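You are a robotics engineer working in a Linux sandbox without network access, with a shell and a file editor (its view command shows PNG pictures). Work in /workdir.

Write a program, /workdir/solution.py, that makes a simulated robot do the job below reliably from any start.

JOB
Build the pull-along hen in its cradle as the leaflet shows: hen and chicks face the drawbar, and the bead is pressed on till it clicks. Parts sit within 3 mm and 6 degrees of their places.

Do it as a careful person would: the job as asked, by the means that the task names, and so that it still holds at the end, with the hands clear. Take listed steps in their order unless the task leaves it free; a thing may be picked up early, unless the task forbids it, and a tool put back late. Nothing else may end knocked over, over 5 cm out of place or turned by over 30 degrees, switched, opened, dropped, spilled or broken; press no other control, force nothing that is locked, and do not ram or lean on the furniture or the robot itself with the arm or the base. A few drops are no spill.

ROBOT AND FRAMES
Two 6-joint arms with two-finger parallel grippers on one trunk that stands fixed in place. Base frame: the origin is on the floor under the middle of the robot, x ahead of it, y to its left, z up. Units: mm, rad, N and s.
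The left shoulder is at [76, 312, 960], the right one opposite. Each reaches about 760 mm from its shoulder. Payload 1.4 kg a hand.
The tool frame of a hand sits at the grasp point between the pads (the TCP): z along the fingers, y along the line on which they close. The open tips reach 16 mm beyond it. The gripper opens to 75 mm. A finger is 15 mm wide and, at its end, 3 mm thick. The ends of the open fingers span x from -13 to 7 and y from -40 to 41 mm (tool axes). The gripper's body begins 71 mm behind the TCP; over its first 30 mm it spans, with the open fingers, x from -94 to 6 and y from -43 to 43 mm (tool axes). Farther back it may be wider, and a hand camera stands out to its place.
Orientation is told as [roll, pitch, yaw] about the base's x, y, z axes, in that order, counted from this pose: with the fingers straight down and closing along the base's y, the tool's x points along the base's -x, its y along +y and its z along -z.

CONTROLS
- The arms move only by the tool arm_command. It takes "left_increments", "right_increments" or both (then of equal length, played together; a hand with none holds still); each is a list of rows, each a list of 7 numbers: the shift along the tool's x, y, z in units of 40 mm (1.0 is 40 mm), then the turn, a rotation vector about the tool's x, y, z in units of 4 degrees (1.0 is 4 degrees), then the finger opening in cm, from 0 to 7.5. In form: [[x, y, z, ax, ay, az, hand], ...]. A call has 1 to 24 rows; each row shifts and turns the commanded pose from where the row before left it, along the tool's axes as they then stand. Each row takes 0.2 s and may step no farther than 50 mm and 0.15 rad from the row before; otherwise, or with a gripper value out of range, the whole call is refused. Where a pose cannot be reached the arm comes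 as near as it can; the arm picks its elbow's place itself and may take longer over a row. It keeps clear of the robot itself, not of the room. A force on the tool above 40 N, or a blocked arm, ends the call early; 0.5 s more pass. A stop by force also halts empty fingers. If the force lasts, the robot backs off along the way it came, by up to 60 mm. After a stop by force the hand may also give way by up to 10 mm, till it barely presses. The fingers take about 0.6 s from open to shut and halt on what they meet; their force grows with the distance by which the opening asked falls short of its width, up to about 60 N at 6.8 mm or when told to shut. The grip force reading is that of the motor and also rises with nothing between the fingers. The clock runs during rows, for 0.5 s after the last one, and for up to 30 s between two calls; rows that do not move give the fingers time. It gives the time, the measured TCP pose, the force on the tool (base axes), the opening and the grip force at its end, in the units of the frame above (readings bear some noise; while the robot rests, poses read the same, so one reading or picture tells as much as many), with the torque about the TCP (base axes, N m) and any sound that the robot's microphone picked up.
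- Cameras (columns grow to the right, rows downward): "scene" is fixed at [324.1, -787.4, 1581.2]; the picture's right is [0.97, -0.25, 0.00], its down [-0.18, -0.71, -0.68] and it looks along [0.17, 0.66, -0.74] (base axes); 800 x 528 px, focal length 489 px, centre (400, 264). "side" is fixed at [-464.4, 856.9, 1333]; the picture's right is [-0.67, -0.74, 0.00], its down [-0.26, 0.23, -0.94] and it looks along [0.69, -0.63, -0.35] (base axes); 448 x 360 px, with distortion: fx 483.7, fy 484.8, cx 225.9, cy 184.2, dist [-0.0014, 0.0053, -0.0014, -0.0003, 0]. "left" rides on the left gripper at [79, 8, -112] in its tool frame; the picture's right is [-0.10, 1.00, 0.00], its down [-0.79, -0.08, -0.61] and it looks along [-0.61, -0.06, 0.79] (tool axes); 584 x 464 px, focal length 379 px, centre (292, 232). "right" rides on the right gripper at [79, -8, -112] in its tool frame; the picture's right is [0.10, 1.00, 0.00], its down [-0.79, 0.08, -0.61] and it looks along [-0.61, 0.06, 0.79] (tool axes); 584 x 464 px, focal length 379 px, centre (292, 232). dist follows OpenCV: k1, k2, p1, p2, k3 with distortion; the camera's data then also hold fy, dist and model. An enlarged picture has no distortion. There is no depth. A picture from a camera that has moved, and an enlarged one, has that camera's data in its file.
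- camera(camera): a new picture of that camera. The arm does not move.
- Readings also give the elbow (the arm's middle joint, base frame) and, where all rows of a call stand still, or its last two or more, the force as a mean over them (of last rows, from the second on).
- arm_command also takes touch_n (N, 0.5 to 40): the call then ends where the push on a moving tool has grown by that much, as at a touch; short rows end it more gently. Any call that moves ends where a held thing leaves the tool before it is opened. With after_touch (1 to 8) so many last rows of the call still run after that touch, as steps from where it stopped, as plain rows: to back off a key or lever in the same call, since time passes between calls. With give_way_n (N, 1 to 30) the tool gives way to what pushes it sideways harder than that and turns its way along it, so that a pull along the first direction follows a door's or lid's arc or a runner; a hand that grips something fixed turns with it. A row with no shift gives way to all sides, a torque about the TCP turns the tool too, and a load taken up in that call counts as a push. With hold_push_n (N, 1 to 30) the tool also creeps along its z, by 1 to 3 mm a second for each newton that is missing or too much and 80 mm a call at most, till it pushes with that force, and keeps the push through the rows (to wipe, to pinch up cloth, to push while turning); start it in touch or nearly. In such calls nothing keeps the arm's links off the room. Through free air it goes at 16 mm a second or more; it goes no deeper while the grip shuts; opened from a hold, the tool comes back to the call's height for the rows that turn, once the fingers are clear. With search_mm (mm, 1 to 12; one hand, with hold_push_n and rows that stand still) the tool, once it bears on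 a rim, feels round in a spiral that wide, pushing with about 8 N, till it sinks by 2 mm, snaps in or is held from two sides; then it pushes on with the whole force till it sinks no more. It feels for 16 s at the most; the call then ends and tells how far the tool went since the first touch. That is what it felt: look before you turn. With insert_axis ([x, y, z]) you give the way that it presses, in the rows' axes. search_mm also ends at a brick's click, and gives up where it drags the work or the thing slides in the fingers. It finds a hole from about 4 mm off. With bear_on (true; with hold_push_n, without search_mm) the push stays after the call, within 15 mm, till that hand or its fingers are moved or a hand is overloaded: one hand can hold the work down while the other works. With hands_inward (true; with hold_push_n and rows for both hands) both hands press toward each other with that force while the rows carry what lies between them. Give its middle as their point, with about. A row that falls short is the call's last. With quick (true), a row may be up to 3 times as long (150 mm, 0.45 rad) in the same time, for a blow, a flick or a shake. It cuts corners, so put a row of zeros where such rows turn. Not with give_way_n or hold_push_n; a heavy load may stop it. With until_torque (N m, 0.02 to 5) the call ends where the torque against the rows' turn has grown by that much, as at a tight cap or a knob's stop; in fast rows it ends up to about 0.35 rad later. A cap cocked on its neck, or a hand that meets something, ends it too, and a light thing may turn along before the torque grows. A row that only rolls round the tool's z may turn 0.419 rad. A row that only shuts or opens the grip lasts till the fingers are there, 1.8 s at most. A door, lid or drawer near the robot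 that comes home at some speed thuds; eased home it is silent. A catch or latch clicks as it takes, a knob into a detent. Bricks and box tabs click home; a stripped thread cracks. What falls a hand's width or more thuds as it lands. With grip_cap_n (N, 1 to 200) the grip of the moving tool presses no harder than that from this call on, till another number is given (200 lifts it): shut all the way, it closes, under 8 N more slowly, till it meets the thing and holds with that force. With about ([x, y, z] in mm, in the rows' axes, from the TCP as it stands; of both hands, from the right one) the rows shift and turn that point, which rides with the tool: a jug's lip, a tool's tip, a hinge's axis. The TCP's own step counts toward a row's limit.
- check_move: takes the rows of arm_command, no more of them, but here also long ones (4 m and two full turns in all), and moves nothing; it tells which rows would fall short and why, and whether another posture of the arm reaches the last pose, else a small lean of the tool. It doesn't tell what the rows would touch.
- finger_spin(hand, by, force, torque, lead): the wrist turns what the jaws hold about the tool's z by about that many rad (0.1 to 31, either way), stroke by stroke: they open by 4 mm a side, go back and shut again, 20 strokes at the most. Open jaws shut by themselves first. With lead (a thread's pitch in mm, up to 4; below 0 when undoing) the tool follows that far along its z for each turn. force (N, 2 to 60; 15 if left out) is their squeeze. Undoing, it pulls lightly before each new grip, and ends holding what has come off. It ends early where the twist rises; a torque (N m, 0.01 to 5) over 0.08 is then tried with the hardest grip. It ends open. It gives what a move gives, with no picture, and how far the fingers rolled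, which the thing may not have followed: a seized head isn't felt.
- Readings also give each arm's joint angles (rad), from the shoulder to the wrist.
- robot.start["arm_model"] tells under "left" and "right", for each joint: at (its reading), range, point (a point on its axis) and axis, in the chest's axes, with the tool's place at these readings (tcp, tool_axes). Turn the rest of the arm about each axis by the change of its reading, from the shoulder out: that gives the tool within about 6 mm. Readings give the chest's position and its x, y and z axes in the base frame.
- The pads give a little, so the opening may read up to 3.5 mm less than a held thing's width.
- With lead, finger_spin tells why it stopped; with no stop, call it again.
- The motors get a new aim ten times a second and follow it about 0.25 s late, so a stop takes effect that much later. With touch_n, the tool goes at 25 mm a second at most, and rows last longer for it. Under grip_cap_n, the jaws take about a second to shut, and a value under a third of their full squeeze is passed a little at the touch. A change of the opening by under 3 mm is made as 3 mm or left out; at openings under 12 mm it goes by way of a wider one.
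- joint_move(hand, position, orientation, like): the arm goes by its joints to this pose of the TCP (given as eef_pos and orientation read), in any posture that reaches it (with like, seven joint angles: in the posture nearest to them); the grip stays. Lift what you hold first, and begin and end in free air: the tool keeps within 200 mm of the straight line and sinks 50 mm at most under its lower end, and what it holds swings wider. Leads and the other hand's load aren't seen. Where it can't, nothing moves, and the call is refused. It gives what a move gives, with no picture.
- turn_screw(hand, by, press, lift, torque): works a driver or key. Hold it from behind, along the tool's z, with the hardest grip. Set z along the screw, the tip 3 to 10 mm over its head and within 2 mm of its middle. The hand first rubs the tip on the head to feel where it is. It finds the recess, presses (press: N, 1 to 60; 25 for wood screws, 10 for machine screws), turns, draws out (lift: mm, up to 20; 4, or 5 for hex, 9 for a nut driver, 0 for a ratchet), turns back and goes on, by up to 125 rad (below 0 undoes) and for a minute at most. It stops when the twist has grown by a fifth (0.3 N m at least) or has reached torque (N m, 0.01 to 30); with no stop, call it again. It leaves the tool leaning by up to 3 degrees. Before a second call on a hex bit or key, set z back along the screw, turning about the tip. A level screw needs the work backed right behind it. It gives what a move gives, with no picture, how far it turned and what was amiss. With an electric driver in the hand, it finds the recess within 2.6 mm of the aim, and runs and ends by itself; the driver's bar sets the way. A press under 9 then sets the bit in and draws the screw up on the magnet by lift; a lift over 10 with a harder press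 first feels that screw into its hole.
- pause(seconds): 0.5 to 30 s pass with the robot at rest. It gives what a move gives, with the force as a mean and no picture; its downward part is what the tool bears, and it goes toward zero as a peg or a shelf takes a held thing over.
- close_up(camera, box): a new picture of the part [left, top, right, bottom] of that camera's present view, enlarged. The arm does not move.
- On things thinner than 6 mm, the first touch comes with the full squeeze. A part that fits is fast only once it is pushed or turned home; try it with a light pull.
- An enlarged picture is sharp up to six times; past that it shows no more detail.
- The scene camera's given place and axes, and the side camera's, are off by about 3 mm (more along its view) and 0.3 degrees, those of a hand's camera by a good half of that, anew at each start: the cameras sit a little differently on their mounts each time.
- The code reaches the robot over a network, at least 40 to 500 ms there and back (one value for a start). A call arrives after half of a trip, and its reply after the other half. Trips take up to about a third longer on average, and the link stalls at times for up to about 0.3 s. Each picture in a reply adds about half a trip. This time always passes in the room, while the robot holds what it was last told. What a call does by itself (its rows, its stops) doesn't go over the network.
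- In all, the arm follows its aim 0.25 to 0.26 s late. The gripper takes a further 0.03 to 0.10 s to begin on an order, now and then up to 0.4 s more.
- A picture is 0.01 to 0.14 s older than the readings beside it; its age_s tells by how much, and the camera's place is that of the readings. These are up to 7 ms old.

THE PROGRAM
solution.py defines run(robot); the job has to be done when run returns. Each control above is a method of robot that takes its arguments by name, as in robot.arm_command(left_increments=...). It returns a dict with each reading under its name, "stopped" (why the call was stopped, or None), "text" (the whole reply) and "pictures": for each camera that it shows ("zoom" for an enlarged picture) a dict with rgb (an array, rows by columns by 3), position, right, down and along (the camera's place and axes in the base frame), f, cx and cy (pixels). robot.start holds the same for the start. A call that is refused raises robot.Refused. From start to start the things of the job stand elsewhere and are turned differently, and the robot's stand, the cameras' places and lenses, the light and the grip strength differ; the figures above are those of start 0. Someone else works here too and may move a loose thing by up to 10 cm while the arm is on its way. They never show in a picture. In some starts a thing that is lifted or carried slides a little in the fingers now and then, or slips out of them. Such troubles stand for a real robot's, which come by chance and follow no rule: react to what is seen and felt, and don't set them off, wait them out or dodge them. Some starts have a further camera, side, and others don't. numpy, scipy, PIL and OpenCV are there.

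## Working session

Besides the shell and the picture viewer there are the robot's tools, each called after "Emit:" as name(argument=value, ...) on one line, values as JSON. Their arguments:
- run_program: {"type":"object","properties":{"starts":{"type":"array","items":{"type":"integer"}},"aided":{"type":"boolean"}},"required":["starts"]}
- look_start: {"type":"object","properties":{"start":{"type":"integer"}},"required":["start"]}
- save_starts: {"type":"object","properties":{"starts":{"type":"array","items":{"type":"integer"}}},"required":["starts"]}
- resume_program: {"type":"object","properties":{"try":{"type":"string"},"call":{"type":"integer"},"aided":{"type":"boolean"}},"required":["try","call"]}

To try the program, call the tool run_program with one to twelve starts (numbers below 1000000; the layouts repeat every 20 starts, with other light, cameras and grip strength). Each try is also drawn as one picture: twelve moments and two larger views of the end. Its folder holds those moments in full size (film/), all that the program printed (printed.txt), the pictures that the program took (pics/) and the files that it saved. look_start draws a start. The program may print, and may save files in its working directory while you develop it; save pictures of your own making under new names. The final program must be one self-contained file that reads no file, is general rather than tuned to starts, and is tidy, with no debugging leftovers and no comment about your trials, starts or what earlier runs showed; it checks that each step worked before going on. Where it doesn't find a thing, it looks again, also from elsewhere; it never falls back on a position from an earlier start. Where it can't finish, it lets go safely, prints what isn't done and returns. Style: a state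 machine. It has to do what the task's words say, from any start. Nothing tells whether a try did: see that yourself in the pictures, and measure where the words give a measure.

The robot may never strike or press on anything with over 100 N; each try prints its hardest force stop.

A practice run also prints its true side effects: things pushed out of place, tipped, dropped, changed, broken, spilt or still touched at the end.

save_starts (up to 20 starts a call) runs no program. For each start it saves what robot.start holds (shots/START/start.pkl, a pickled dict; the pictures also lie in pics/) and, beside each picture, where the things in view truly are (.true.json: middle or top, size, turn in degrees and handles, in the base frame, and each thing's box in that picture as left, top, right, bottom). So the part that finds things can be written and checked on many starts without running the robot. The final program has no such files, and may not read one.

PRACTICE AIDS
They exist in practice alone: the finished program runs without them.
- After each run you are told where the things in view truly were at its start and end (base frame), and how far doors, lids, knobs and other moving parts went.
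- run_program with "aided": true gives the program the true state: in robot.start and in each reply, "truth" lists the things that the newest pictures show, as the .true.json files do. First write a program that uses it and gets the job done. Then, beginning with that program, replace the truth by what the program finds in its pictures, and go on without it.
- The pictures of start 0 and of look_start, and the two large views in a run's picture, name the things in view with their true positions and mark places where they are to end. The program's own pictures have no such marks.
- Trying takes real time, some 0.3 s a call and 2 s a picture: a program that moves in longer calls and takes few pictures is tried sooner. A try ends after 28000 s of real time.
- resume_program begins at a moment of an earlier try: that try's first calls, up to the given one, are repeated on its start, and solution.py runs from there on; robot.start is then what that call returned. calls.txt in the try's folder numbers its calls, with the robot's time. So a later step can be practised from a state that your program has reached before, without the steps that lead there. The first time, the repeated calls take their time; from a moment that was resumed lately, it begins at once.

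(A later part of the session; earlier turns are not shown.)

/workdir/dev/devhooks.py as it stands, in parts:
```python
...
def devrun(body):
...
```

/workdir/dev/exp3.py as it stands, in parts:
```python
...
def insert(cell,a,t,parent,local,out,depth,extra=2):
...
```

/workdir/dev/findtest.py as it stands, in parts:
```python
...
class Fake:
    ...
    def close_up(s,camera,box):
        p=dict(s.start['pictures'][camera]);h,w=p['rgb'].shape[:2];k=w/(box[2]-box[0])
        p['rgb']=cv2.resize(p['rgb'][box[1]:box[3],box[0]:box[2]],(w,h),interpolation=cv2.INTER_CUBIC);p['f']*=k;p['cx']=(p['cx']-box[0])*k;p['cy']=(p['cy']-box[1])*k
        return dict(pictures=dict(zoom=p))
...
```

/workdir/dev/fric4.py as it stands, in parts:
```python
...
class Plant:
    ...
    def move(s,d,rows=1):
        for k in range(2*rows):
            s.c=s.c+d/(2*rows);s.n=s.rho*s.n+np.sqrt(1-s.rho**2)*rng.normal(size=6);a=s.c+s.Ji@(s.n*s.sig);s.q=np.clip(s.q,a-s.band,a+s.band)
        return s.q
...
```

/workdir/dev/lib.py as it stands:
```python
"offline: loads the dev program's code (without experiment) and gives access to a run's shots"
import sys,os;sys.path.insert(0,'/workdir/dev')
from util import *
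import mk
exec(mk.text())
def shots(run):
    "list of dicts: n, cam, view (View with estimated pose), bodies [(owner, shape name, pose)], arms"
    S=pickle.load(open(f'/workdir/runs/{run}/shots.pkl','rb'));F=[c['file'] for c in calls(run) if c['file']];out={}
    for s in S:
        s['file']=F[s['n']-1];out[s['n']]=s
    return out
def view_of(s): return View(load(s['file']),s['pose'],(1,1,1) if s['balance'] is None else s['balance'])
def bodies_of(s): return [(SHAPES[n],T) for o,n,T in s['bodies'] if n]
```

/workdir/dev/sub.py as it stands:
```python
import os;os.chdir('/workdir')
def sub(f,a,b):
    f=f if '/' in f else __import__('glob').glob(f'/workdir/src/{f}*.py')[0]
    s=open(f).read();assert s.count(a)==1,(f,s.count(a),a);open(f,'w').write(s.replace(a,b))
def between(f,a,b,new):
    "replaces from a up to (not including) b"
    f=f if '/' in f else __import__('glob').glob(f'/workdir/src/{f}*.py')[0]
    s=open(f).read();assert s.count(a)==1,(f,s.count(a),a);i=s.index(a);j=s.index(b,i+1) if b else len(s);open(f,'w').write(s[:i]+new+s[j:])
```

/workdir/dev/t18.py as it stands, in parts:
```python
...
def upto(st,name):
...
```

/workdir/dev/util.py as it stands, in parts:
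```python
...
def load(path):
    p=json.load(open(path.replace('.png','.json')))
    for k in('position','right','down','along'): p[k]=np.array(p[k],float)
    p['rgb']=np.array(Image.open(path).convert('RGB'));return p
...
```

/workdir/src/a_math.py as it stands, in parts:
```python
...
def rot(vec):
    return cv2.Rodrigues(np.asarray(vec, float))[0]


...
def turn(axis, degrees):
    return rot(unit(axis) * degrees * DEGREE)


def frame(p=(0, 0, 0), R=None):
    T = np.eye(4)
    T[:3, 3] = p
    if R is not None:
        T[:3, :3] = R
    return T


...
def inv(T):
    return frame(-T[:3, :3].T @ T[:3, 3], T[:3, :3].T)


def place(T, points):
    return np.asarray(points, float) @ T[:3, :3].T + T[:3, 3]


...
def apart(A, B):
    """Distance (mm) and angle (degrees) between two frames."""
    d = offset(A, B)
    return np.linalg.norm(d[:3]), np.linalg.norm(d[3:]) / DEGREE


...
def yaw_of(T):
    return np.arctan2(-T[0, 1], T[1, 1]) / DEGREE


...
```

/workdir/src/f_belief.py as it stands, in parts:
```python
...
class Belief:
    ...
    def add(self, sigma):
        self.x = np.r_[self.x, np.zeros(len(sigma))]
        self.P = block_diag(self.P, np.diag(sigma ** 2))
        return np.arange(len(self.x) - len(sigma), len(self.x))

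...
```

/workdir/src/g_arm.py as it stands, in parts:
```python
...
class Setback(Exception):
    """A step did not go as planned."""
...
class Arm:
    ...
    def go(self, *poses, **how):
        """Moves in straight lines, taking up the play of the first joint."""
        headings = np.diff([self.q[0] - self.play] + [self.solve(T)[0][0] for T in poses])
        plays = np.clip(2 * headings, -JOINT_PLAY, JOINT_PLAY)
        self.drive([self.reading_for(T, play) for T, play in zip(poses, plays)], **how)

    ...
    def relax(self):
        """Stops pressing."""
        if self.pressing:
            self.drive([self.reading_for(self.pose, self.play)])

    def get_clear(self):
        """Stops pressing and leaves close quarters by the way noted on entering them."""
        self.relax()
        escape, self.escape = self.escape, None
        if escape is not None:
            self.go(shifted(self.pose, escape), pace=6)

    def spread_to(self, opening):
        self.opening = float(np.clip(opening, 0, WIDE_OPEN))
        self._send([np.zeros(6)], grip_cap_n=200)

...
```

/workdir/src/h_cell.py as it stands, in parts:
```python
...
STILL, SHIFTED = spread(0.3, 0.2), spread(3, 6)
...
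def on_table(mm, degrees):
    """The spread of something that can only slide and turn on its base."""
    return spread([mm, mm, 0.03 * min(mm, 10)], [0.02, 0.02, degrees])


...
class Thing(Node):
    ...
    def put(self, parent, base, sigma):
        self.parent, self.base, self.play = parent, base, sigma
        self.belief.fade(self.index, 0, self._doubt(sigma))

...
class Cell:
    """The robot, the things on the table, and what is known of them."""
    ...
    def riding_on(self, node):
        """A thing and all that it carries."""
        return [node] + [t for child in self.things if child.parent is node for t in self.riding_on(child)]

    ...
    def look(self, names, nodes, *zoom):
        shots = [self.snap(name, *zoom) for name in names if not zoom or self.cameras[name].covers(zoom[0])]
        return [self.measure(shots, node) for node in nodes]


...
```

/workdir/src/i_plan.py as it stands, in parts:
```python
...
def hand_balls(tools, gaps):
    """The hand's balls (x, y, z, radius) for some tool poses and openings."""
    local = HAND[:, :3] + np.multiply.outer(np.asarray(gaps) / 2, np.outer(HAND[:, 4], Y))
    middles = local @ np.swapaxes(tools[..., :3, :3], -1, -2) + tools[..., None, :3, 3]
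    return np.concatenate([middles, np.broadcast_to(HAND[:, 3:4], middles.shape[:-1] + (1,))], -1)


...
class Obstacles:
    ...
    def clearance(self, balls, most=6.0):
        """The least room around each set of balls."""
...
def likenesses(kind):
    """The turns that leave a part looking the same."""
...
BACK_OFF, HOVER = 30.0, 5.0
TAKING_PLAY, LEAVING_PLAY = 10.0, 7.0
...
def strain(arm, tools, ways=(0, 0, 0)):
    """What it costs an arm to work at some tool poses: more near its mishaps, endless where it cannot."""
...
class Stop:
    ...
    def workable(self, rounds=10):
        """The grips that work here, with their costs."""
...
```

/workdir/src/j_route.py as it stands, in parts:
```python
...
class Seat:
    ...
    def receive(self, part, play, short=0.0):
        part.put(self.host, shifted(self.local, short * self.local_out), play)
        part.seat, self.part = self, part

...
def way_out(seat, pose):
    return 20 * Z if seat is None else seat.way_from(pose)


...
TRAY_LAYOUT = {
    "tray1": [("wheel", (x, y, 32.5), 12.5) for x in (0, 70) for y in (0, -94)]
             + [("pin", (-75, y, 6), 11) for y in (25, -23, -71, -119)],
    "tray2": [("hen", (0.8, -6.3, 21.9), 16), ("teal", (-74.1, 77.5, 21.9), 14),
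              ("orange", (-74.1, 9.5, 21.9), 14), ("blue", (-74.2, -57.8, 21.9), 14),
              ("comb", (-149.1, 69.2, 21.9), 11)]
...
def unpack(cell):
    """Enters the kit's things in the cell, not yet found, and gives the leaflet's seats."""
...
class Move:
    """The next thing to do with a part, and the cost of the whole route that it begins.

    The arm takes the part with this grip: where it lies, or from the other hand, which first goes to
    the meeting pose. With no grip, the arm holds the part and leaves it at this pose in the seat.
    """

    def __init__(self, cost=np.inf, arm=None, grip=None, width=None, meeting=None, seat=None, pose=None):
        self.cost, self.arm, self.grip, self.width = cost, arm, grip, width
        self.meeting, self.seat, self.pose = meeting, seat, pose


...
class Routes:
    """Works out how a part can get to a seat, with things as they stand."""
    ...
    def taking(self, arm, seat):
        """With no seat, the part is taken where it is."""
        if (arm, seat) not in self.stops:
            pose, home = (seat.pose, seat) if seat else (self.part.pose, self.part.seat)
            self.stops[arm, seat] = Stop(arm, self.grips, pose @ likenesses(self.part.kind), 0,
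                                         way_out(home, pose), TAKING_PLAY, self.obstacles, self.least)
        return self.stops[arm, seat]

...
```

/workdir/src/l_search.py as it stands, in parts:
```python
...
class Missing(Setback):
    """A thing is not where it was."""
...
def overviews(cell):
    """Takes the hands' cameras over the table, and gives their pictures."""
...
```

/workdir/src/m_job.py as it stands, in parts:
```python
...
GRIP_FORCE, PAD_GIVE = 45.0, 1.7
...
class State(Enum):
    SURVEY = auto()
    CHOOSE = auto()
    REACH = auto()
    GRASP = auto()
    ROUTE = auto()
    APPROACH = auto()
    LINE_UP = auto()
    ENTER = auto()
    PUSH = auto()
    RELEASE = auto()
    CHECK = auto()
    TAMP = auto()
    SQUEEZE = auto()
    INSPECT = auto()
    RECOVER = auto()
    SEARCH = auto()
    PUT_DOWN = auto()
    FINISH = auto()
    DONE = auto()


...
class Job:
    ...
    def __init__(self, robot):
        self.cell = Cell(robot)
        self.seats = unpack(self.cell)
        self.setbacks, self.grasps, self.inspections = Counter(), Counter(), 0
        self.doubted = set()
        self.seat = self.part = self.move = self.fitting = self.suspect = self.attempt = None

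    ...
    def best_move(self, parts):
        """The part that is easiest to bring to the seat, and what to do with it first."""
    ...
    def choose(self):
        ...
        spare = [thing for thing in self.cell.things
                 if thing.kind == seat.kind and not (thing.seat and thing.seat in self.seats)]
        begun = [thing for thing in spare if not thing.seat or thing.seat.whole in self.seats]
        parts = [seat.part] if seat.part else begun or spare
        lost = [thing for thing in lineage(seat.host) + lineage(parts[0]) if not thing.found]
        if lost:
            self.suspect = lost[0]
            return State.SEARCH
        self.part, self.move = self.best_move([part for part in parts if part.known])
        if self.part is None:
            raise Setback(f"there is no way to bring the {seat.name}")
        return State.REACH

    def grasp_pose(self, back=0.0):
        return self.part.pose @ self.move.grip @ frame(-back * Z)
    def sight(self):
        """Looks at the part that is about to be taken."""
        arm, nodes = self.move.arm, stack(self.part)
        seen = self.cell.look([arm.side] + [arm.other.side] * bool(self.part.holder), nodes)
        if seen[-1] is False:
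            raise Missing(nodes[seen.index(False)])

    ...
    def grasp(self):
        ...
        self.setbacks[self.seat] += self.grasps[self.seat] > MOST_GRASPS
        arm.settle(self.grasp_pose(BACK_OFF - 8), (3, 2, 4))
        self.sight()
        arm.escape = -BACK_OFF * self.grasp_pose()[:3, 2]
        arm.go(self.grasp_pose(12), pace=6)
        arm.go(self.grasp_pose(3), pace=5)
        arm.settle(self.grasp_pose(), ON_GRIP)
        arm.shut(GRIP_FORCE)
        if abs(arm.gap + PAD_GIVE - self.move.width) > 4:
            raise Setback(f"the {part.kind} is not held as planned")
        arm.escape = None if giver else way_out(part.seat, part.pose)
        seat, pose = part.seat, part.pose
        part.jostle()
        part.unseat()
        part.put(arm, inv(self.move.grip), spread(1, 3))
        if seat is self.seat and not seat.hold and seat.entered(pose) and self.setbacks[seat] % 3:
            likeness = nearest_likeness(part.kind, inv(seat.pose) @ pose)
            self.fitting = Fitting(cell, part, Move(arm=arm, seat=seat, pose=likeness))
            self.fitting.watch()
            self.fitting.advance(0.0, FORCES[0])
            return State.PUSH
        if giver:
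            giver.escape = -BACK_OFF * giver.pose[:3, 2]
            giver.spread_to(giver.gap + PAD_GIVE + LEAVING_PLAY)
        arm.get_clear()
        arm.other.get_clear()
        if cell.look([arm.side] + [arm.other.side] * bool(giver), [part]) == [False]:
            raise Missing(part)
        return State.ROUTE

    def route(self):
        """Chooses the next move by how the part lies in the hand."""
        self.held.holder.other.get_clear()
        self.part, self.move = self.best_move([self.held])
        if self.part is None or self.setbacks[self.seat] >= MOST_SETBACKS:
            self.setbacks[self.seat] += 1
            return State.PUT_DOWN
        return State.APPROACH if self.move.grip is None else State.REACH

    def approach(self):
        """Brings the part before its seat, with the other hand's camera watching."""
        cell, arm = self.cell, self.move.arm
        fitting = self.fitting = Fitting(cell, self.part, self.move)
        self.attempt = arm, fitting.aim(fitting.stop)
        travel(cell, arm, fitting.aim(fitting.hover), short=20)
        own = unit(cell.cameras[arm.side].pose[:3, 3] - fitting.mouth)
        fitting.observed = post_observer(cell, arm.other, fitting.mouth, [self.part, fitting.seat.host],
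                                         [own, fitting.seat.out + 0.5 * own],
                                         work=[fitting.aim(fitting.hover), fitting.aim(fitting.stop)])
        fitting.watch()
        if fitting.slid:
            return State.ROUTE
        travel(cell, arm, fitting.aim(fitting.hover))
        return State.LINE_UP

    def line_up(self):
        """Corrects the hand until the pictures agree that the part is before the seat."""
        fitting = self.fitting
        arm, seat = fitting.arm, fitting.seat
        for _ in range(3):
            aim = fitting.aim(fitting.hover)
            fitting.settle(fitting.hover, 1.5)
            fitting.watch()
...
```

```bash
cd /workdir; cat src/a_math.py | sed -n 1,105p; cat src/k_travel.py src/l_search.py
```

```text
import itertools
from collections import Counter
from enum import Enum, auto
from functools import cached_property, lru_cache

import cv2
import numpy as np
from scipy.linalg import block_diag
from scipy.sparse.csgraph import dijkstra
from scipy.spatial import cKDTree
from scipy.spatial.distance import cdist
from scipy.spatial.transform import Rotation

X, Y, Z = np.eye(3)
DEGREE = np.pi / 180


# ---------------------------------------------------------------- frames

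def unit(v):
    v = np.asarray(v, float)
    return v / np.linalg.norm(v, axis=-1, keepdims=True)


def rot(vec):
    return cv2.Rodrigues(np.asarray(vec, float))[0]


def rotvec(R):
    return Rotation.from_matrix(R).as_rotvec()


def turn(axis, degrees):
    return rot(unit(axis) * degrees * DEGREE)


def frame(p=(0, 0, 0), R=None):
    T = np.eye(4)
    T[:3, 3] = p
    if R is not None:
        T[:3, :3] = R
    return T


def frames(points, axes):
    stack = np.tile(np.eye(4), (len(points), 1, 1))
    stack[:, :3, 3], stack[:, :3, :3] = points, axes
    return stack


def inv(T):
    return frame(-T[:3, :3].T @ T[:3, 3], T[:3, :3].T)


def place(T, points):
    return np.asarray(points, float) @ T[:3, :3].T + T[:3, 3]


def shifted(T, by):
    """T after a shift along the axes in which it is given."""
    T = T.copy()
    T[..., :3, 3] += by
    return T


def nudged(T, step):
    """T after a shift and a turn, both along its own axes."""
    return T @ frame(step[:3], rot(step[3:]))


def offset(A, B):
    """The step that takes A to B, along A's axes."""
    D = inv(A) @ B
    return np.r_[D[:3, 3], rotvec(D[:3, :3])]


def apart(A, B):
    """Distance (mm) and angle (degrees) between two frames."""
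    d = offset(A, B)
    return np.linalg.norm(d[:3]), np.linalg.norm(d[3:]) / DEGREE


def strides(tools, others):
    """Roughly how far a hand goes between tool poses."""
    turned = np.linalg.norm(tools[..., :3, :3] - others[..., :3, :3], axis=(-1, -2))
    return np.linalg.norm(tools[..., :3, 3] - others[..., :3, 3], axis=-1) + 60 * turned


def between(A, B, share):
    return nudged(A, offset(A, B) * share)


def yaw_of(T):
    return np.arctan2(-T[0, 1], T[1, 1]) / DEGREE


def spread(mm, degrees):
    """Standard deviations of a frame's shift and turn."""
    return np.r_[np.ones(3) * mm, np.ones(3) * degrees * DEGREE]


def twists(T):
    """Turns a small step along T's own axes into a twist about the origin."""
    R = T[:3, :3]
    return np.block([[R, np.cross(T[:3, 3], R.T).T], [np.zeros((3, 3)), R]])


# ---------------------------------------------------------------- travelling

TRAVEL_ROOM, AMPLE_ROOM, ELBOW_ROOM = 14.0, 30.0, 45.0
JOINT_LEVERS = np.array([480.0, 480.0, 350.0, 230.0, 180.0, 100.0])


class Space:
    """The room that an arm, with its load, has among the things and beside the other arm."""

    def __init__(self, cell, arm):
        self.arm, other = arm, arm.other
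        load = cell.riding_on(arm)[1:]
        self.load = np.concatenate([place(t.local, t.shape.sparse) for t in load] + [np.zeros((0, 3))])
        self.obstacles = cell.obstacles(load, hand_bodies(other.pose, other.gap))
        self.other_hand, self.other_limbs = hand_balls(other.pose, other.gap), limb_balls(other, other.q)

    def room(self, postures):
        """The tool's pose and the least clearance in each posture. The arms' bulky parts need more."""
        tools = np.array([self.arm.pose_at(q) for q in postures])
        hand, limbs = hand_balls(tools, np.full(len(tools), self.arm.gap)), np.array([limb_balls(self.arm, q) for q in postures])
        laden = np.concatenate([hand, [np.c_[place(T, self.load), np.ones(len(self.load))] for T in tools]], 1)
        balls = np.concatenate([laden, limbs], 1)
        bulky = np.min([between_balls(balls, self.other_limbs), between_balls(limbs, self.other_hand),
                        between_balls(hand[:, PALM], self.other_hand[PALM])], 0)
        return tools, np.min([self.obstacles.clearance(balls, AMPLE_ROOM), between_balls(laden, self.other_hand[PALM]),
                              bulky - BULK_ROOM + TRAVEL_ROOM, room_at_trunk(laden)], 0)


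def detours(arm, q):
    """Postures that lead away from things."""
    tool = arm.pose_at(q)
    inward = unit((arm.chain.foot - tool[:3, 3]) * [1, 1, 0])
    poses = [shifted(tool @ frame(-back * Z), up * Z + near * inward)
             for back, up, near in ((0, 40, 0), (0, 80, 0), (0, 140, 0), (45, 0, 0), (90, 0, 0), (40, 50, 0),
                                    (50, 110, 0), (0, 50, 40), (0, 100, 80), (0, 15, 70), (0, 25, 10), (20, 0, 20))]
    postures, room = arm.reach(np.array(poses))
    return [*postures[room > 2], *(q - [0, lift, 0, 0, 0, 0] for lift in (0.15, 0.35))]


def find_way(space, start, goal, thrift=1.0):
    """Postures that lead from one to the other with room to spare, and the room at each."""
    ends, end_room = space.room([start, goal])

    def spare(postures):
        tools, room = space.room(postures)
        near_ends = end_room + 0.12 / thrift * strides(tools[:, None], ends) - 0.6 * thrift
        return room, room >= np.minimum(TRAVEL_ROOM / thrift, near_ends.min(1))

    random = np.random.default_rng(int(thrift))
    scattered = (start + (goal - start) * random.random((40, 1)) + random.normal(0, 0.25, (40, 6))
                 - [0, 0.3, 0, 0, 0, 0]).clip(JOINT_RANGE[:, 0] + 0.1, JOINT_RANGE[:, 1] - 0.1)
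    vias = np.array([*detours(space.arm, start), *detours(space.arm, goal), *scattered])
    nodes = np.vstack([start, goal, vias[spare(vias)[1] & (vias[:, 2] > ELBOW_ZERO + 2 * LEAST_BEND)]])
    cost, legs = cdist(nodes * JOINT_LEVERS, nodes * JOINT_LEVERS) + 30, {}
    while True:
        total, before = dijkstra(cost, indices=0, return_predecessors=True)
        if np.isinf(total[1]):
            return find_way(space, start, goal, thrift + 1) if thrift < 3 else None
        route = [1]
        while route[0]:
            route.insert(0, before[route[0]])
        steps = list(zip(route, route[1:]))
        for a, b in (step for step in steps if step not in legs):
            postures = np.linspace(nodes[a], nodes[b], int(cost[a, b] / 16) + 2)[1:]
            room, enough = spare(postures)
            if not enough.all():
                cost[a, b] = cost[b, a] = np.inf
                break
            legs[a, b] = postures, room
        else:
            return [np.concatenate(part) for part in zip(*(legs[step] for step in steps))]


def follow(arm, postures, room, short):
    """Drives along a way, the slower the less room there is, and stops short of its end."""
    tools = np.array([arm.read] + [arm.chain.tool(q) for q in postures])
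    rows = np.cumsum(strides(tools[1:], tools[:-1]) / np.clip(1.5 * room, 10, 45)).astype(int)
    far = np.nonzero(strides(tools[1:], tools[-1]) >= short)[0]
    if len(far):
        kept = np.append(np.nonzero(np.diff(rows[:far[-1] + 1]))[0], far[-1])
        arm.drive(tools[kept + 1], pace=48)
        arm.idle_force = max(arm.idle_force, arm.force)


def park(cell, arm):
    way = find_way(Space(cell, arm), arm.q, PARKED)
    if way is None:
        raise Setback(f"the {arm.side} arm has no way back")
    follow(arm, *way, 0)


def travel(cell, arm, goal, short=0.0):
    """Takes an arm to a tool pose. An idle arm that is in the way is parked first."""
    posture, room = arm.solve(goal)
    if room < -1:
        raise Setback(f"the {arm.side} arm cannot reach")
    other = arm.other
    idle = len(cell.riding_on(other)) == 1 and other.escape is None and np.abs(other.q - PARKED).max() > 0.1
    crowded = idle and between_balls(arm_balls(arm, goal, arm.gap), arm_balls(other, other.pose, other.gap)) < ELBOW_ROOM
    way = None if crowded else find_way(Space(cell, arm), arm.q, posture)
    if way is None and idle:
        park(cell, other)
        way = find_way(Space(cell, arm), arm.q, posture)
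    if way is None:
        raise Impasse(f"the {arm.side} arm has no clear way")
    follow(arm, *way, short)


def set_opening(cell, arm, opening):
    """Opens or shuts an empty hand, after drawing it back from whatever the fingers would meet."""
    if abs(arm.opening - opening) < 1:
        return
    other = arm.other
    obstacles, gaps = cell.obstacles(extra=hand_bodies(other.pose, other.gap)), np.linspace(arm.gap, opening, 12)
    for q in (arm.q, *detours(arm, arm.q)):
        if obstacles.clearance(hand_balls(np.array([arm.pose_at(q)] * len(gaps)), gaps)).min() > 4:
            if q is not arm.q:
                travel(cell, arm, arm.pose_at(q))
            break
    arm.spread_to(opening)


# ---------------------------------------------------------------- choosing viewpoints

def looking(eye, target):
    return frame(eye, tool_axes(target - eye, -Z + 1e-3 * X))


def in_sight(cell, eye, target, things, unseen):
    """How well some things near a point show from an eye, 0 to 1."""
    lens = dict(rgb=np.zeros((64, 64, 3)), f=32 * np.linalg.norm(target - eye) / (0.7 * WINDOW), cx=32, cy=32)
    view = View(lens, looking(eye, target))
    owners, bodies = cell.bodies()
    everything = Drawing(view, bodies, [i for i, owner in enumerate(owners) if owner is not unseen])
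    merit = 1.0
    for thing in things:
        group = [owners.index(t) for t in cell.riding_on(thing)]
        shown = np.isin(everything.owners[everything.face], group).sum()
        merit *= shown / max(np.count_nonzero(Drawing(view, bodies, group).face), 1)
    return merit


def onlookers(cell, target, things):
    """The fixed cameras that have a fair view of some things near a point."""
    return [name for name, camera in cell.cameras.items() if camera.parent is None and camera.covers(target)
            and in_sight(cell, camera.pose[:3, 3], target, things, None) > 0.35]


def crossing(rays, across):
    """How far rays are from running along any of some directions, 0 to 1."""
    return np.prod([np.linalg.norm(np.cross(rays, unit(a)), axis=-1) for a in across], 0) * np.ones(len(rays))


def viewpoint(cell, arm, target, things, across, distances, work):
    """A tool pose, clear of the other tool's poses, from which things near a point show well; and how well."""
    random, count = np.random.default_rng(0), 6000
    mount = cell.cameras[arm.side].local
    aside = np.c_[random.uniform(-20, -8, count), random.uniform(-10, 10, count), np.zeros(count)] * DEGREE
    turns = Rotation.random(count, random_state=0)
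    eyes = frames(target - turns.apply(Z) * random.uniform(*distances, (count, 1)),
                  (turns * Rotation.from_rotvec(aside)).as_matrix())
    tools = eyes @ inv(mount)
    effort = strain(arm, tools) + np.linalg.norm((arm.reach(tools)[0] - arm.q) * JOINT_LEVERS, axis=1) / 900
    far = np.linalg.norm(eyes[:, :3, 3] - target, axis=1)
    rays = unit(eyes[:, :3, 3] - target)
    hoped = crossing(rays, across) * np.exp(-effort / 12) * (distances[0] / far) ** 0.4 * (rays[:, 2] > 0.12)
    other = np.vstack([arm_balls(arm.other, T, arm.other.gap) for T in (arm.other.pose, *work)])
    space, best = Space(cell, arm), (None, 0.0)
    for _ in range(90):
        k = hoped.argmax()
        if hoped[k] <= best[1]:
            break
        if (between_balls(arm_balls(arm, tools[k], WIDE_OPEN), other) > ELBOW_ROOM + 5
                and space.room([arm.reach(tools[k])[0]])[1][0] > 25):
            merit = hoped[k] * in_sight(cell, eyes[k, :3, 3], target, things, arm)
            best = max(best, (tools[k], merit), key=lambda pair: pair[1])
            hoped[rays @ rays[k] > np.cos(12 * DEGREE)] = 0
        hoped[k] = 0
    return best


def post_observer(cell, arm, target, things, across=(), distances=(200, 400), work=()):
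    """Takes an idle arm to where its camera sees things well, and tells whether there is such a place."""
    goal, merit = viewpoint(cell, arm, target, things, across, distances, work)
    if merit > 0.05:
        set_opening(cell, arm, WIDE_OPEN)
        travel(cell, arm, goal)
    return merit > 0.05


# ---------------------------------------------------------------- pressing with the fingertips

HOLD_OFFSET, HOLD_FORCE = 18.0, 26.0


def fingertip(axes):
    """The point of shut fingers that meets a level face first."""
    return [1.4, 0, TIP + 0.8] - np.multiply.outer(np.clip(30 * axes[..., 2, 0], -5, 5), X)


def bearing_pose(cell, arm, spots, others):
    """Where shut fingertips can bear down on one of some spots, clear of the other tool's poses; and the cost."""
    random, count = np.random.default_rng(0), 5000
    angles = random.uniform(-1, 1, (count, 3)) * [180, 60, 10 if len(spots) == 1 else 30]
    axes = Rotation.from_euler("ZYX", angles, degrees=True).as_matrix() @ HAND_DOWN
    tools = frames(random.choice(spots, count) - np.einsum("nij,nj->ni", axes, fingertip(axes)), axes)
    cost = strain(arm, tools, 20 * Z) + 12 * (1 + tools[:, 2, 2])
    other = np.vstack([arm_balls(arm.other, T, arm.other.gap + LEAVING_PLAY) for T in others])
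    order = np.argsort(cost)[:min(300, np.isfinite(cost).sum())]
    if len(order):
        order = order[cell.obstacles().clearance(hand_balls(shifted(tools[order], 7 * Z), 0 * order)) > 4.5]
    room = np.array([between_balls(bulk_balls(arm, T), other) for T in tools[order]])
    if not np.any(room > BULK_ROOM):
        return None, np.inf
    cost = np.where(room > BULK_ROOM, cost[order] + 100 / np.clip(room, 1, 120), np.inf)
    return tools[order[cost.argmin()]], cost.min()


def come_to_bear(cell, arm, pose):
    """Brings shut fingertips to just above a pose."""
    set_opening(cell, arm, 0)
    travel(cell, arm, shifted(pose, 28 * Z))
    arm.escape = 30 * Z
    arm.settle(shifted(pose, 8 * Z), (1.5, 1.5, 3), fingertip(pose), np.eye(3))


def holding_pose(cell, arm, side, work):
    """Where an arm can press on one side of the chassis while the other works; None if nowhere."""
    spots = place(cell.chassis.pose, [(side * HOLD_OFFSET, y, 0) for y in range(-165, 135, 3)])
    return bearing_pose(cell, arm, spots, work)[0]


def hold_down(cell, arm, side, work):
    """Presses on one side of the chassis until the arm is told to get clear; tells whether there is room to."""
    pose = holding_pose(cell, arm, side, work)
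    if pose is not None:
        come_to_bear(cell, arm, pose)
        arm.go(pose, pace=3, pressing=True)
        arm.press(pose, -HOLD_FORCE * Z, fingertip(pose))
        cell.chassis.jostle()
    return pose is not None


# ---------------------------------------------------------------- searching

# For each hand: a point for its camera to aim at, from how far, and the hand's pitch and yaw.
OVERVIEWS = [
    ("left", (450, 200, 780), 310, 0, -30), ("left", (580, 220, 780), 290, 10, 0),
    ("left", (550, -20, 800), 300, 15, -35), ("right", (540, -470, 790), 310, 10, 0),
    ("right", (540, -470, 790), 300, 20, 50), ("right", (550, -120, 800), 300, 15, 25),
]


class Missing(Setback):
    """A thing is not where it was."""

    def __init__(self, thing):
        super().__init__(f"the {thing.kind} is not where it was")
        self.thing = thing


def overviews(cell):
    """Takes the hands' cameras over the table, and gives their pictures."""
    for side, point, distance, pitch, yaw in OVERVIEWS:
        arm, mount = cell.arms[side], cell.cameras[side].local
        axes = turn(Z, yaw) @ turn(Y, -pitch) @ HAND_DOWN
        if len(cell.riding_on(arm)) == 1:
            travel(cell, arm, frame(point - axes @ place(mount, distance * Z), axes))
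            yield cell.snap(side)


def searching_shots(cell, near):
    """Pictures in which a lost thing may show: first around a point, then of the whole table."""
    idle = [arm for arm in cell.arms.values() if len(cell.riding_on(arm)) == 1]
    if near is not None:
        yield from (cell.snap(side) for side in cell.arms if cell.cameras[side].covers(near))
        yield cell.snap("scene", near, 170)
        for arm in sorted(idle, key=lambda arm: np.linalg.norm(arm.chain.foot - near)):
            if post_observer(cell, arm, near, [], [X, Y], (280, 400)):
                yield cell.snap(arm.side)
    for arm in idle:
        park(cell, arm)
    yield from (cell.snap("scene", np.array([530.0, y, TABLE]), 230) for y in (-440, -100, 240))
    yield from overviews(cell)


def grounds(cell, thing):
    """Where a thing may have come to rest: its poses there, and the region."""
    if thing.kind in FIXTURES:
        yield [frame(thing.base[2, 3] * Z)], WHOLE_TABLE
        return
    ways = rests(thing.kind)[:None if thing.handled else 1]
    yield [shifted(rest, TABLE * Z) for rest in ways], WHOLE_TABLE
    for top in cell.things:
        if top.kind in FIXTURES[1:] and top.known:
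            corners = place(top.pose, top.shape.points)
            level = top.pose[2, 3] if top is cell.chassis else corners[:, 2].max()
            yield [shifted(rest, level * Z) for rest in ways], np.array([corners.min(0)[:2], corners.max(0)[:2]])


def search_for(cell, thing, near, seats):
    """Looks for a thing, also in some seats, until it is found or every view has been tried."""
    for shot in searching_shots(cell, near):
        for seat in seats:
            thing.found = True
            seat.receive(thing, IN_SLOT)
            if cell.measure([shot], thing):
                return True
            thing.unseat()
        thing.found = False
        if any(find(cell, shot, thing, poses, region) for poses, region in grounds(cell, thing)):
            return True
    return False
```

```bash
cd /workdir; cat >> src/j_route.py <<'E'


TRAY_GYRATION, DRAG_LENGTH = 99.0, 44.0


def dragging_move(cell, part):
    """Another part by which to drag the tray to where this one can be taken, and the move that does so."""
    tray, base = part.parent, part.parent.base
    middle = place(tray.pose, tray.shape.middle)
    arm = min(cell.arms.values(), key=lambda arm: np.linalg.norm(arm.chain.foot - middle))
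    obstacles = cell.obstacles(cell.riding_on(tray))

    def holds(thing):
        return Routes(cell, thing, 0.4).taking(arm, None).workable()

    def effort(drag):
        tray.base = drag @ base
        room = obstacles.coarse.query(place(tray.pose, tray.shape.sparse))[0].min()
        cost, tray.base = holds(part).costs.min(initial=np.inf) if room > 8 else np.inf, base
        return cost

    best = None, Move()
    for handle in cell.riding_on(tray)[1:]:
        grips, at = holds(handle), handle.pose[:3, 3]
        lever = (at - middle) * [1, 1, 0]
        for angle in range(75, 286, 15) if len(grips.costs) else ():
            shift = turn(Z, angle) @ (DRAG_LENGTH * X)
            spin = np.cross(lever, shift) / (lever @ lever + TRAY_GYRATION ** 2)
            half, most, drag = (frame(at + share * shift, rot(share * spin)) @ frame(-at) for share in (0.5, 0.8, 1))
            tools = handle.pose @ likenesses(handle.kind)[grips.origins] @ grips.frames
            cost = grips.costs + strain(arm, drag @ tools)
            k = cost.argmin()
            cost = cost[k] + effort(most) + effort(drag)
            if cost < best[1].cost and obstacles.clearance(hand_balls(np.array([half, drag]) @ tools[k], np.full(2, 30)), 9).min() > 8:
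                best = handle, Move(cost, arm, inv(handle.pose) @ tools[k], grips.widths[k], drag=drag)
    return best
E
python3 - <<'E'
import sys; sys.path.insert(0,'dev')
from sub import *
sub('j_','''    the meeting pose. With no grip, the arm holds the part and leaves it at this pose in the seat.
    """

    def __init__(self, cost=np.inf, arm=None, grip=None, width=None, meeting=None, seat=None, pose=None):
        self.cost, self.arm, self.grip, self.width = cost, arm, grip, width
        self.meeting, self.seat, self.pose = meeting, seat, pose''','''    the meeting pose. With no grip, the arm holds the part and leaves it at this pose in the seat.
    With a drag, the part only serves as a handle to move its tray by that much.
    """

    def __init__(self, cost=np.inf, arm=None, grip=None, width=None, meeting=None, seat=None, pose=None, drag=None):
        self.cost, self.arm, self.grip, self.width = cost, arm, grip, width
        self.meeting, self.seat, self.pose, self.drag = meeting, seat, pose, drag''')
sub('m_','''    GRASP = auto()
''','''    GRASP = auto()
    DRAG = auto()
''')
sub('m_','''        self.doubted = set()
''','''        self.doubted, self.dragged = set(), set()
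''')
sub('m_','''        self.part, self.move = self.best_move([part for part in parts if part.known])
        if self.part is None:
''','''        self.part, self.move = self.best_move([part for part in parts if part.known])
        tray = parts[0].parent
        if self.part is None and tray and tray.kind in TRAY_LAYOUT and tray not in self.dragged:
            self.part, self.move = dragging_move(self.cell, parts[0])
        if self.part is None:
''')
sub('m_','''        if abs(arm.gap + PAD_GIVE - self.move.width) > 4:
            raise Setback(f"the {part.kind} is not held as planned")
        arm.escape = None if giver else way_out(part.seat, part.pose)
        seat, pose = part.seat, part.pose
''','''        if self.misheld:
            raise Setback(f"the {part.kind} is not held as planned")
        if self.move.drag is not None:
            return State.DRAG
        arm.escape = None if giver else way_out(part.seat, part.pose)
        seat, pose, taken = part.seat, part.pose, arm.pose
''')
sub('m_','''        arm.other.get_clear()
        if cell.look([arm.side] + [arm.other.side] * bool(giver), [part]) == [False]:
            raise Missing(part)
        return State.ROUTE
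''','''        arm.other.get_clear()
        if seat and arm.gap > 3 and self.misheld and not self.stays(seat.host):
            arm.go(taken, pace=4, pressing=True)
            arm.escape = -BACK_OFF * taken[:3, 2]
            seat.receive(part, SHIFTED)
            raise Setback(f"the {part.kind} has jammed in its place")
        if cell.look([arm.side] + [arm.other.side] * bool(giver), [part]) == [False]:
            raise Missing(part)
        return State.ROUTE

    @property
    def misheld(self):
        return abs(self.move.arm.gap + PAD_GIVE - self.move.width) > 2.5

    def stays(self, host):
        """Whether the pictures show a host where it was."""
        before = host.pose
        return self.cell.look([self.move.arm.side], [host]) != [False] and apart(before, host.pose)[0] < 4

    def drag(self):
        """Moves a tray a little by the part in the fingers."""
        arm, tray = self.move.arm, self.part.parent
        self.dragged.add(tray)
        start = arm.pose
        for share in np.linspace(0.1, 1, 10):
            arm.go(between(start, self.move.drag @ start, share), pace=5)
        arm.pressing = True
        arm.relax()
        done = arm.pose @ inv(start)
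        at = self.part.pose[:3, 3]
        tray.put(None, frame(place(done, at) * [1, 1, 0], turn(Z, yaw_of(done))) @ frame(at * [-1, -1, 0]) @ tray.pose, on_table(4, 2))
        arm.spread_to(arm.gap + PAD_GIVE + TAKING_PLAY)
        arm.escape = -BACK_OFF * arm.pose[:3, 2]
        arm.get_clear()
        self.sight()
        return State.CHOOSE
''')
E
grep -n "on_table" src/*.py | head; dev/b full; cd dev; cat > t32.py <<'E'
from lib import *
from t18 import upto
for st in (26,39):
    job,seat,part=upto(st,'blue feather');cell=job.cell;t=time.time()
    h,m=dragging_move(cell,part);print(st,h.kind,h.pose[:3,3],m.cost,'shift',place(m.drag,h.pose[:3,3])-h.pose[:3,3],yaw_of(m.drag),(h.pose@m.grip)[:3,2],m.width,time.time()-t)
E
python3 t32.py
```

```text
src/h_cell.py:13:def on_table(mm, degrees):
src/h_cell.py:46:        return SHIFTED if self.parent or self.kind not in FIXTURES else on_table(12, 4)
src/i_find.py:131:            thing.put(None, fit.start, on_table(40, 20) if level else spread(15, 8))
src/m_job.py:296:        tray.put(None, frame(place(done, at) * [1, 1, 0], turn(Z, yaw_of(done))) @ frame(at * [-1, -1, 0]) @ tray.pose, on_table(4, 2))
26 chick [ 493.09 -481.74  761.9 ] 4.969609784035673 shift [-22.    38.11   0.  ] -10.893879347916407 [ 0. -0. -1.] 14.2 10.410377740859985
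39 chick [ 449.22 -427.86  761.9 ] 1.3531836303208946 shift [-42.5   11.39   0.  ] -1.6419841321755433 [-0.02  0.05 -1.  ] 14.2 7.586516380310059
```

```bash
cd /workdir; cat > dev/exp_dark.py <<'E'
def body(robot):
    P={}
    for name in robot.start['pictures']: P['start_'+name]=robot.start['pictures'][name]['rgb']
    for k in range(4):
        t=robot.camera(camera='scene');P[f'scene{k}']=t['pictures']['scene']['rgb'];print(t.get('t'),t['text'][:300])
    for k in range(3):
        t=robot.close_up(camera='scene',box=[350,150,550,282]);P[f'zoom{k}']=t['pictures']['zoom']['rgb'];print(t.get('t'))
    cell=Cell(robot);unpack(cell)
    for k,shot in enumerate(overviews(cell)):
        for j in range(3): P[f'over{k}_{j}']=robot.camera(camera=shot[0].name)['pictures'][shot[0].name]['rgb']
        if k==3:
            for j in range(2): P[f'overz{k}_{j}']=robot.close_up(camera=shot[0].name,box=[200,150,395,305])['pictures']['zoom']['rgb']
            break
    robot.pause(seconds=20)
    P['late']=robot.camera(camera='scene')['pictures']['scene']['rgb']
    np.savez_compressed('dark.npz',**P)
run=devrun(body)
E
dev/b exp_dark; cat dev/light.py; sed -n 1,75p src/e_vision.py
```

```text
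import pickle,numpy as np,cv2,glob,sys
S=sorted(int(p.split('/')[-1]) for p in glob.glob('/workdir/shots/*'))
tiles=[];rows=[]
spots=np.array([(x,y,750) for x in range(400,700,6) for y in range(-520,330,6)],float)
for s in S:
    st=pickle.load(open(f'/workdir/shots/{s}/start.pkl','rb'));p=st['pictures']['scene']
    R=np.c_[p['right'],p['down'],p['along']];q=(spots-p['position'])@R;px=(q[:,:2]/q[:,2:]*p['f']+[p['cx'],p['cy']]).astype(int)
    ok=(px[:,0]>=0)&(px[:,0]<p['rgb'].shape[1])&(px[:,1]>=0)&(px[:,1]<p['rgb'].shape[0]);v=p['rgb'][px[ok,1],px[ok,0]].mean(1)
    rows.append((s,*np.percentile(v,[50,90]).round(),*[np.percentile(st['pictures'][c]['rgb'],75) for c in('left','right')],'side' in st['pictures']))
    x0,y0=px[ok].min(0);x1,y1=px[ok].max(0);t=cv2.resize(p['rgb'][y0:y1,x0:x1,::-1],(150,130),interpolation=cv2.INTER_AREA).copy();cv2.putText(t,str(s),(2,14),0,.5,(0,255,255));tiles.append(t)
print(' '.join(f'{r[0]}:{r[1]:.0f}/{r[2]:.0f}/{r[3]:.0f}/{r[4]:.0f}' for r in sorted(rows,key=lambda r:r[1])));print('no side',[r[0] for r in rows if not r[5]])
tiles=tiles[-80:];cv2.imwrite('/tmp/a.png',np.vstack([np.hstack(tiles[i:i+10]) for i in range(0,len(tiles)//10*10,10)]))


# ---------------------------------------------------------------- seeing

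NEAR = 12.0
OPPONENT = np.array([[0.45, 0.65, 0.35], [1.0, -1.0, 0.0], [0.4, 0.4, -0.8]], np.float32)


def hues(rgb):
    """Two numbers for a colour's kind and strength, and its brightness. Bright paint looks paler."""
    r, g, b = np.moveaxis(np.asarray(rgb, np.float32), -1, 0)
    light = (r + g + b) / 3
    scale = (1 + light / 110) / (3 * light + 24)
    return np.stack([(r - g) * scale, (r + g - 2 * b) * 0.58 * scale, light], -1)


PAINT_HUES = hues(list(PAINTS.values()))


def likeness(colour, paint):
    """How well hues match paints, 0 to 1. Glare weakens a colour, and shade says little of it."""
    u, v, light = np.moveaxis(colour, -1, 0)
    aim_u, aim_v, aim_light = np.moveaxis(PAINT_HUES[paint], -1, 0)
    strength, noise = np.hypot(aim_u, aim_v), 0.025 + 2.4 / (light + 5)
    along = (u * aim_u + v * aim_v) / strength - strength
    across = (u * aim_v - v * aim_u) / strength
    misfit = ((along / (noise + np.where(along < 0, 0.25, 0.35) * strength)) ** 2
              + (across / (0.8 * noise + 0.09 * strength)) ** 2
              + (np.maximum(light - aim_light - 55, 0) / 22) ** 2)
    return (1 + misfit / 6) ** -4


class View:
    """A picture, with the camera's place in whatever frame the things are given in."""

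    def __init__(self, picture, pose=None, balance=(1, 1, 1)):
        self.rgb = picture["rgb"].astype(np.float32) * np.asarray(balance, np.float32)
        self.height, self.width = self.rgb.shape[:2]
        self.f = picture["f"]
        self.centre = np.array([picture["cx"], picture["cy"]]) - 0.5
        self.pose = camera_pose(picture) if pose is None else pose

    def pixels(self, points):
        """Pixels of points in the camera's frame."""
        return self.centre + self.f * points[..., :2] / np.maximum(points[..., 2:], 1e-3)

    def project(self, points):
        return self.pixels(place(inv(self.pose), points))

    def on_level(self, pixels, height):
        rays = np.c_[(pixels - self.centre) / self.f, np.ones(len(pixels))] @ self.pose[:3, :3].T
        eye = self.pose[:3, 3]
        return eye + rays * ((height - eye[2]) / np.minimum(rays[:, 2], -1e-6))[:, None]

    def inside(self, pixels, margin=3):
        return np.all((pixels >= margin) & (pixels < [self.width - margin, self.height - margin]), -1)

    def sample(self, pixels):
        flat = pixels.reshape(len(pixels), -1, 2).astype(np.float32)
        got = cv2.remap(self.rgb, flat, None, cv2.INTER_LINEAR, borderMode=cv2.BORDER_REPLICATE)
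        return got.reshape(pixels.shape[:-1] + (3,))


def camera_pose(picture):
    u, _, vt = np.linalg.svd(np.column_stack([picture[k] for k in ("right", "down", "along")]))
    return frame(picture["position"], u @ vt)


def in_front(loop):
    """The part of a polygon that lies before the camera."""
    kept = []
    for a, b in zip(loop, np.roll(loop, -1, 0)):
        if a[2] >= NEAR:
            kept.append(a)
        if (a[2] >= NEAR) != (b[2] >= NEAR):
```

Emit:
run_program(starts=[25,33], aided=true)

```text
start 25: the program ran to its end; ended at 36 s after 31 calls; force stops 0; side effects: none; picture: runs/041_start25/film.png
truly, at the start (base frame, mm): red wheel middle [612.0, 277.0, 773.0], turned -116.0 degrees; walnut linchpin middle [555.0, 332.0, 763.0], turned -116.0 degrees; red wheel middle [571.0, 192.0, 773.0], turned -116.0 degrees; walnut linchpin middle [534.0, 288.0, 763.0], turned -116.0 degrees; red wheel middle [675.0, 246.0, 773.0], turned -116.0 degrees; walnut linchpin middle [513.0, 245.0, 763.0], turned -116.0 degrees; red wheel middle [634.0, 161.0, 773.0], turned -116.0 degrees; walnut linchpin middle [493.0, 202.0, 763.0], turned -116.0 degrees; walnut drawbar middle [410.0, 244.0, 745.0], turned -79.0 degrees; wooden hen middle [658.0, -411.0, 816.0], turned -83.0 degrees; walnut wing middle [509.0, -425.0, 764.0], turned -83.0 degrees; walnut wing middle [517.0, -500.0, 764.0], turned -83.0 degrees; red comb middle [501.0, -359.0, 768.0], turned -83.0 degrees; teal tail feather middle [575.0, -345.0, 786.0], turned -83.0 degrees; orange tail feather middle [583.0, -418.0, 784.0], turned -83.0 degrees; blue tail feather middle [592.0, -491.0, 776.0], turned -83.0 degrees
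truly, at the end (base frame, mm): red wheel middle [612.0, 277.0, 773.0], turned -116.0 degrees; walnut linchpin middle [555.0, 332.0, 763.0], turned -116.0 degrees; red wheel middle [571.0, 192.0, 773.0], turned -116.0 degrees; walnut linchpin middle [534.0, 288.0, 763.0], turned -116.0 degrees; red wheel middle [675.0, 246.0, 773.0], turned -116.0 degrees; walnut linchpin middle [513.0, 245.0, 763.0], turned -116.0 degrees; red wheel middle [634.0, 161.0, 773.0], turned -116.0 degrees; walnut linchpin middle [493.0, 202.0, 763.0], turned -116.0 degrees; walnut drawbar middle [410.0, 244.0, 745.0], turned -79.0 degrees; wooden hen middle [658.0, -411.0, 816.0], turned -83.0 degrees; walnut wing middle [509.0, -425.0, 764.0], turned -83.0 degrees; walnut wing middle [517.0, -500.0, 764.0], turned -83.0 degrees; red comb middle [501.0, -359.0, 768.0], turned -83.0 degrees; teal tail feather middle [575.0, -345.0, 786.0], turned -83.0 degrees; orange tail feather middle [583.0, -418.0, 784.0], turned -83.0 degrees; blue tail feather middle [592.0, -491.0, 776.0], turned -83.0 degrees

start 33: the program ran to its end; ended at 34 s after 31 calls; force stops 0; side effects: none; picture: runs/041_start33/film.png
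truly, at the start (base frame, mm): red wheel middle [600.0, 257.0, 773.0], turned -83.0 degrees; walnut linchpin middle [522.0, 273.0, 763.0], turned -83.0 degrees; red wheel middle [611.0, 164.0, 773.0], turned -83.0 degrees; walnut linchpin middle [528.0, 225.0, 763.0], turned -83.0 degrees; red wheel middle [669.0, 266.0, 773.0], turned -83.0 degrees; walnut linchpin middle [534.0, 177.0, 763.0], turned -83.0 degrees; red wheel middle [681.0, 173.0, 773.0], turned -83.0 degrees; walnut linchpin middle [540.0, 130.0, 763.0], turned -83.0 degrees; walnut drawbar middle [418.0, 251.0, 745.0], turned -98.0 degrees; wooden hen middle [635.0, -426.0, 816.0], turned -78.0 degrees; walnut wing middle [488.0, -454.0, 764.0], turned -78.0 degrees; walnut wing middle [504.0, -529.0, 764.0], turned -78.0 degrees; red comb middle [474.0, -390.0, 768.0], turned -78.0 degrees; teal tail feather middle [546.0, -368.0, 786.0], turned -78.0 degrees; orange tail feather middle [562.0, -440.0, 784.0], turned -78.0 degrees; blue tail feather middle [577.0, -512.0, 776.0], turned -78.0 degrees
truly, at the end (base frame, mm): red wheel middle [600.0, 257.0, 773.0], turned -83.0 degrees; walnut linchpin middle [522.0, 273.0, 763.0], turned -83.0 degrees; red wheel middle [611.0, 164.0, 773.0], turned -83.0 degrees; walnut linchpin middle [528.0, 225.0, 763.0], turned -83.0 degrees; red wheel middle [669.0, 266.0, 773.0], turned -83.0 degrees; walnut linchpin middle [534.0, 177.0, 763.0], turned -83.0 degrees; red wheel middle [681.0, 173.0, 773.0], turned -83.0 degrees; walnut linchpin middle [540.0, 130.0, 763.0], turned -83.0 degrees; walnut drawbar middle [418.0, 251.0, 745.0], turned -98.0 degrees; wooden hen middle [635.0, -426.0, 816.0], turned -78.0 degrees; walnut wing middle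 [488.0, -454.0, 764.0], turned -78.0 degrees; walnut wing middle [504.0, -529.0, 764.0], turned -78.0 degrees; red comb middle [474.0, -390.0, 768.0], turned -78.0 degrees; teal tail feather middle [546.0, -368.0, 786.0], turned -78.0 degrees; orange tail feather middle [562.0, -440.0, 784.0], turned -78.0 degrees; blue tail feather middle [577.0, -512.0, 776.0], turned -78.0 degrees
```

```bash
cd /workdir; (dev/b full &) ; head -12 runs/041_start25/log.txt | cut -c1-200; python3 - <<'E'
import numpy as np,cv2
tiles=[]
for s in (25,33):
    P=np.load(f'runs/041_start{s}/dark.npz')
    for k in P: 
        if k.endswith(('0','late')) or 'start' in k: print(s,k,P[k].shape,P[k].dtype,np.percentile(P[k],[10,50,90,99]),P[k].mean((0,1)).round(2))
    a,b=P['scene0'].astype(float),P['scene1'].astype(float);print('diff sd',(a-b).std(),(P['over0_0']*1.-P['over0_1']).std(),(P['zoom0']*1.-P['zoom1']).std())
    row=[]
    for k in (0,2,3):
        m=np.mean([P[f'over{k}_{j}'] for j in range(3)],0);m=cv2.GaussianBlur(m,(0,0),1.2);row.append(np.clip(m*200/np.percentile(m,90),0,255)[...,::-1])
    tiles.append(np.hstack(row))
cv2.imwrite('/tmp/a.png',np.vstack(tiles))
E
```

```text
None taken
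None taken
None taken
None taken
None
None
None
25 start_scene (528, 800, 3) uint8 [ 0.  2. 11. 68.] [6.94 5.79 4.04]
25 start_right (464, 584, 3) uint8 [ 0.  2.  6. 15.] [3.98 2.99 1.64]
25 start_left (464, 584, 3) uint8 [0. 1. 3. 6.] [1.88 1.47 0.86]
25 start_side (360, 448, 3) uint8 [ 0.  3.  8. 22.] [5.06 3.85 2.31]
25 scene0 (528, 800, 3) uint8 [ 0.  2. 11. 68.] [6.94 5.78 4.04]
25 zoom0 (528, 800, 3) uint8 [ 0.  3.  7. 10.] [4.79 3.15 1.52]
25 over0_0 (464, 584, 3) uint8 [0. 1. 2. 4.] [1.2  0.85 0.54]
25 over1_0 (464, 584, 3) uint8 [0. 0. 2. 3.] [1.03 0.68 0.43]
25 over2_0 (464, 584, 3) uint8 [0. 1. 2. 4.] [1.32 0.87 0.53]
25 over3_0 (464, 584, 3) uint8 [ 0.  2. 10. 64.] [6.52 5.17 3.35]
25 overz3_0 (464, 584, 3) uint8 [ 0.  2.  7. 76.] [6.32 4.87 4.  ]
25 late (528, 800, 3) uint8 [ 0.  2. 13. 67.] [7.17 6.11 4.39]
diff sd 1.548218021365021 1.082793910767213 1.5868421066445357
33 start_scene (528, 800, 3) uint8 [ 0.  2.  8. 52.] [5.14 4.47 3.33]
33 start_right (464, 584, 3) uint8 [ 0.  2.  8. 23.] [4.58 3.82 2.65]
33 start_left (464, 584, 3) uint8 [ 0.  2.  6. 10.] [3.38 2.24 1.31]
33 start_side (360, 448, 3) uint8 [ 0.  3. 11. 55.] [6.4  5.27 3.95]
33 scene0 (528, 800, 3) uint8 [ 0.  2.  8. 52.] [5.15 4.47 3.34]
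33 zoom0 (528, 800, 3) uint8 [ 1.  4.  8. 28.] [6.3  4.79 2.95]
33 over0_0 (464, 584, 3) uint8 [ 0.  2.  7. 10.] [4.42 2.84 1.51]
33 over1_0 (464, 584, 3) uint8 [ 0.  2.  8. 11.] [4.72 2.9  1.4 ]
33 over2_0 (464, 584, 3) uint8 [ 0.  2.  7. 10.] [4.38 2.73 1.33]
33 over3_0 (464, 584, 3) uint8 [ 0.  2.  7. 72.] [5.39 4.85 3.68]
33 overz3_0 (464, 584, 3) uint8 [ 0.  2.  6. 97.] [4.72 4.68 5.88]
33 late (528, 800, 3) uint8 [ 0.  2.  8. 48.] [5.06 4.41 3.28]
diff sd 1.5240539495128782 1.0932006006486072 0.9250169802141845[ WARN:0@0.901] global loadsave.cpp:1063 imwrite_ Unsupported depth image for selected encoder is fallbacked to CV_8U.
```

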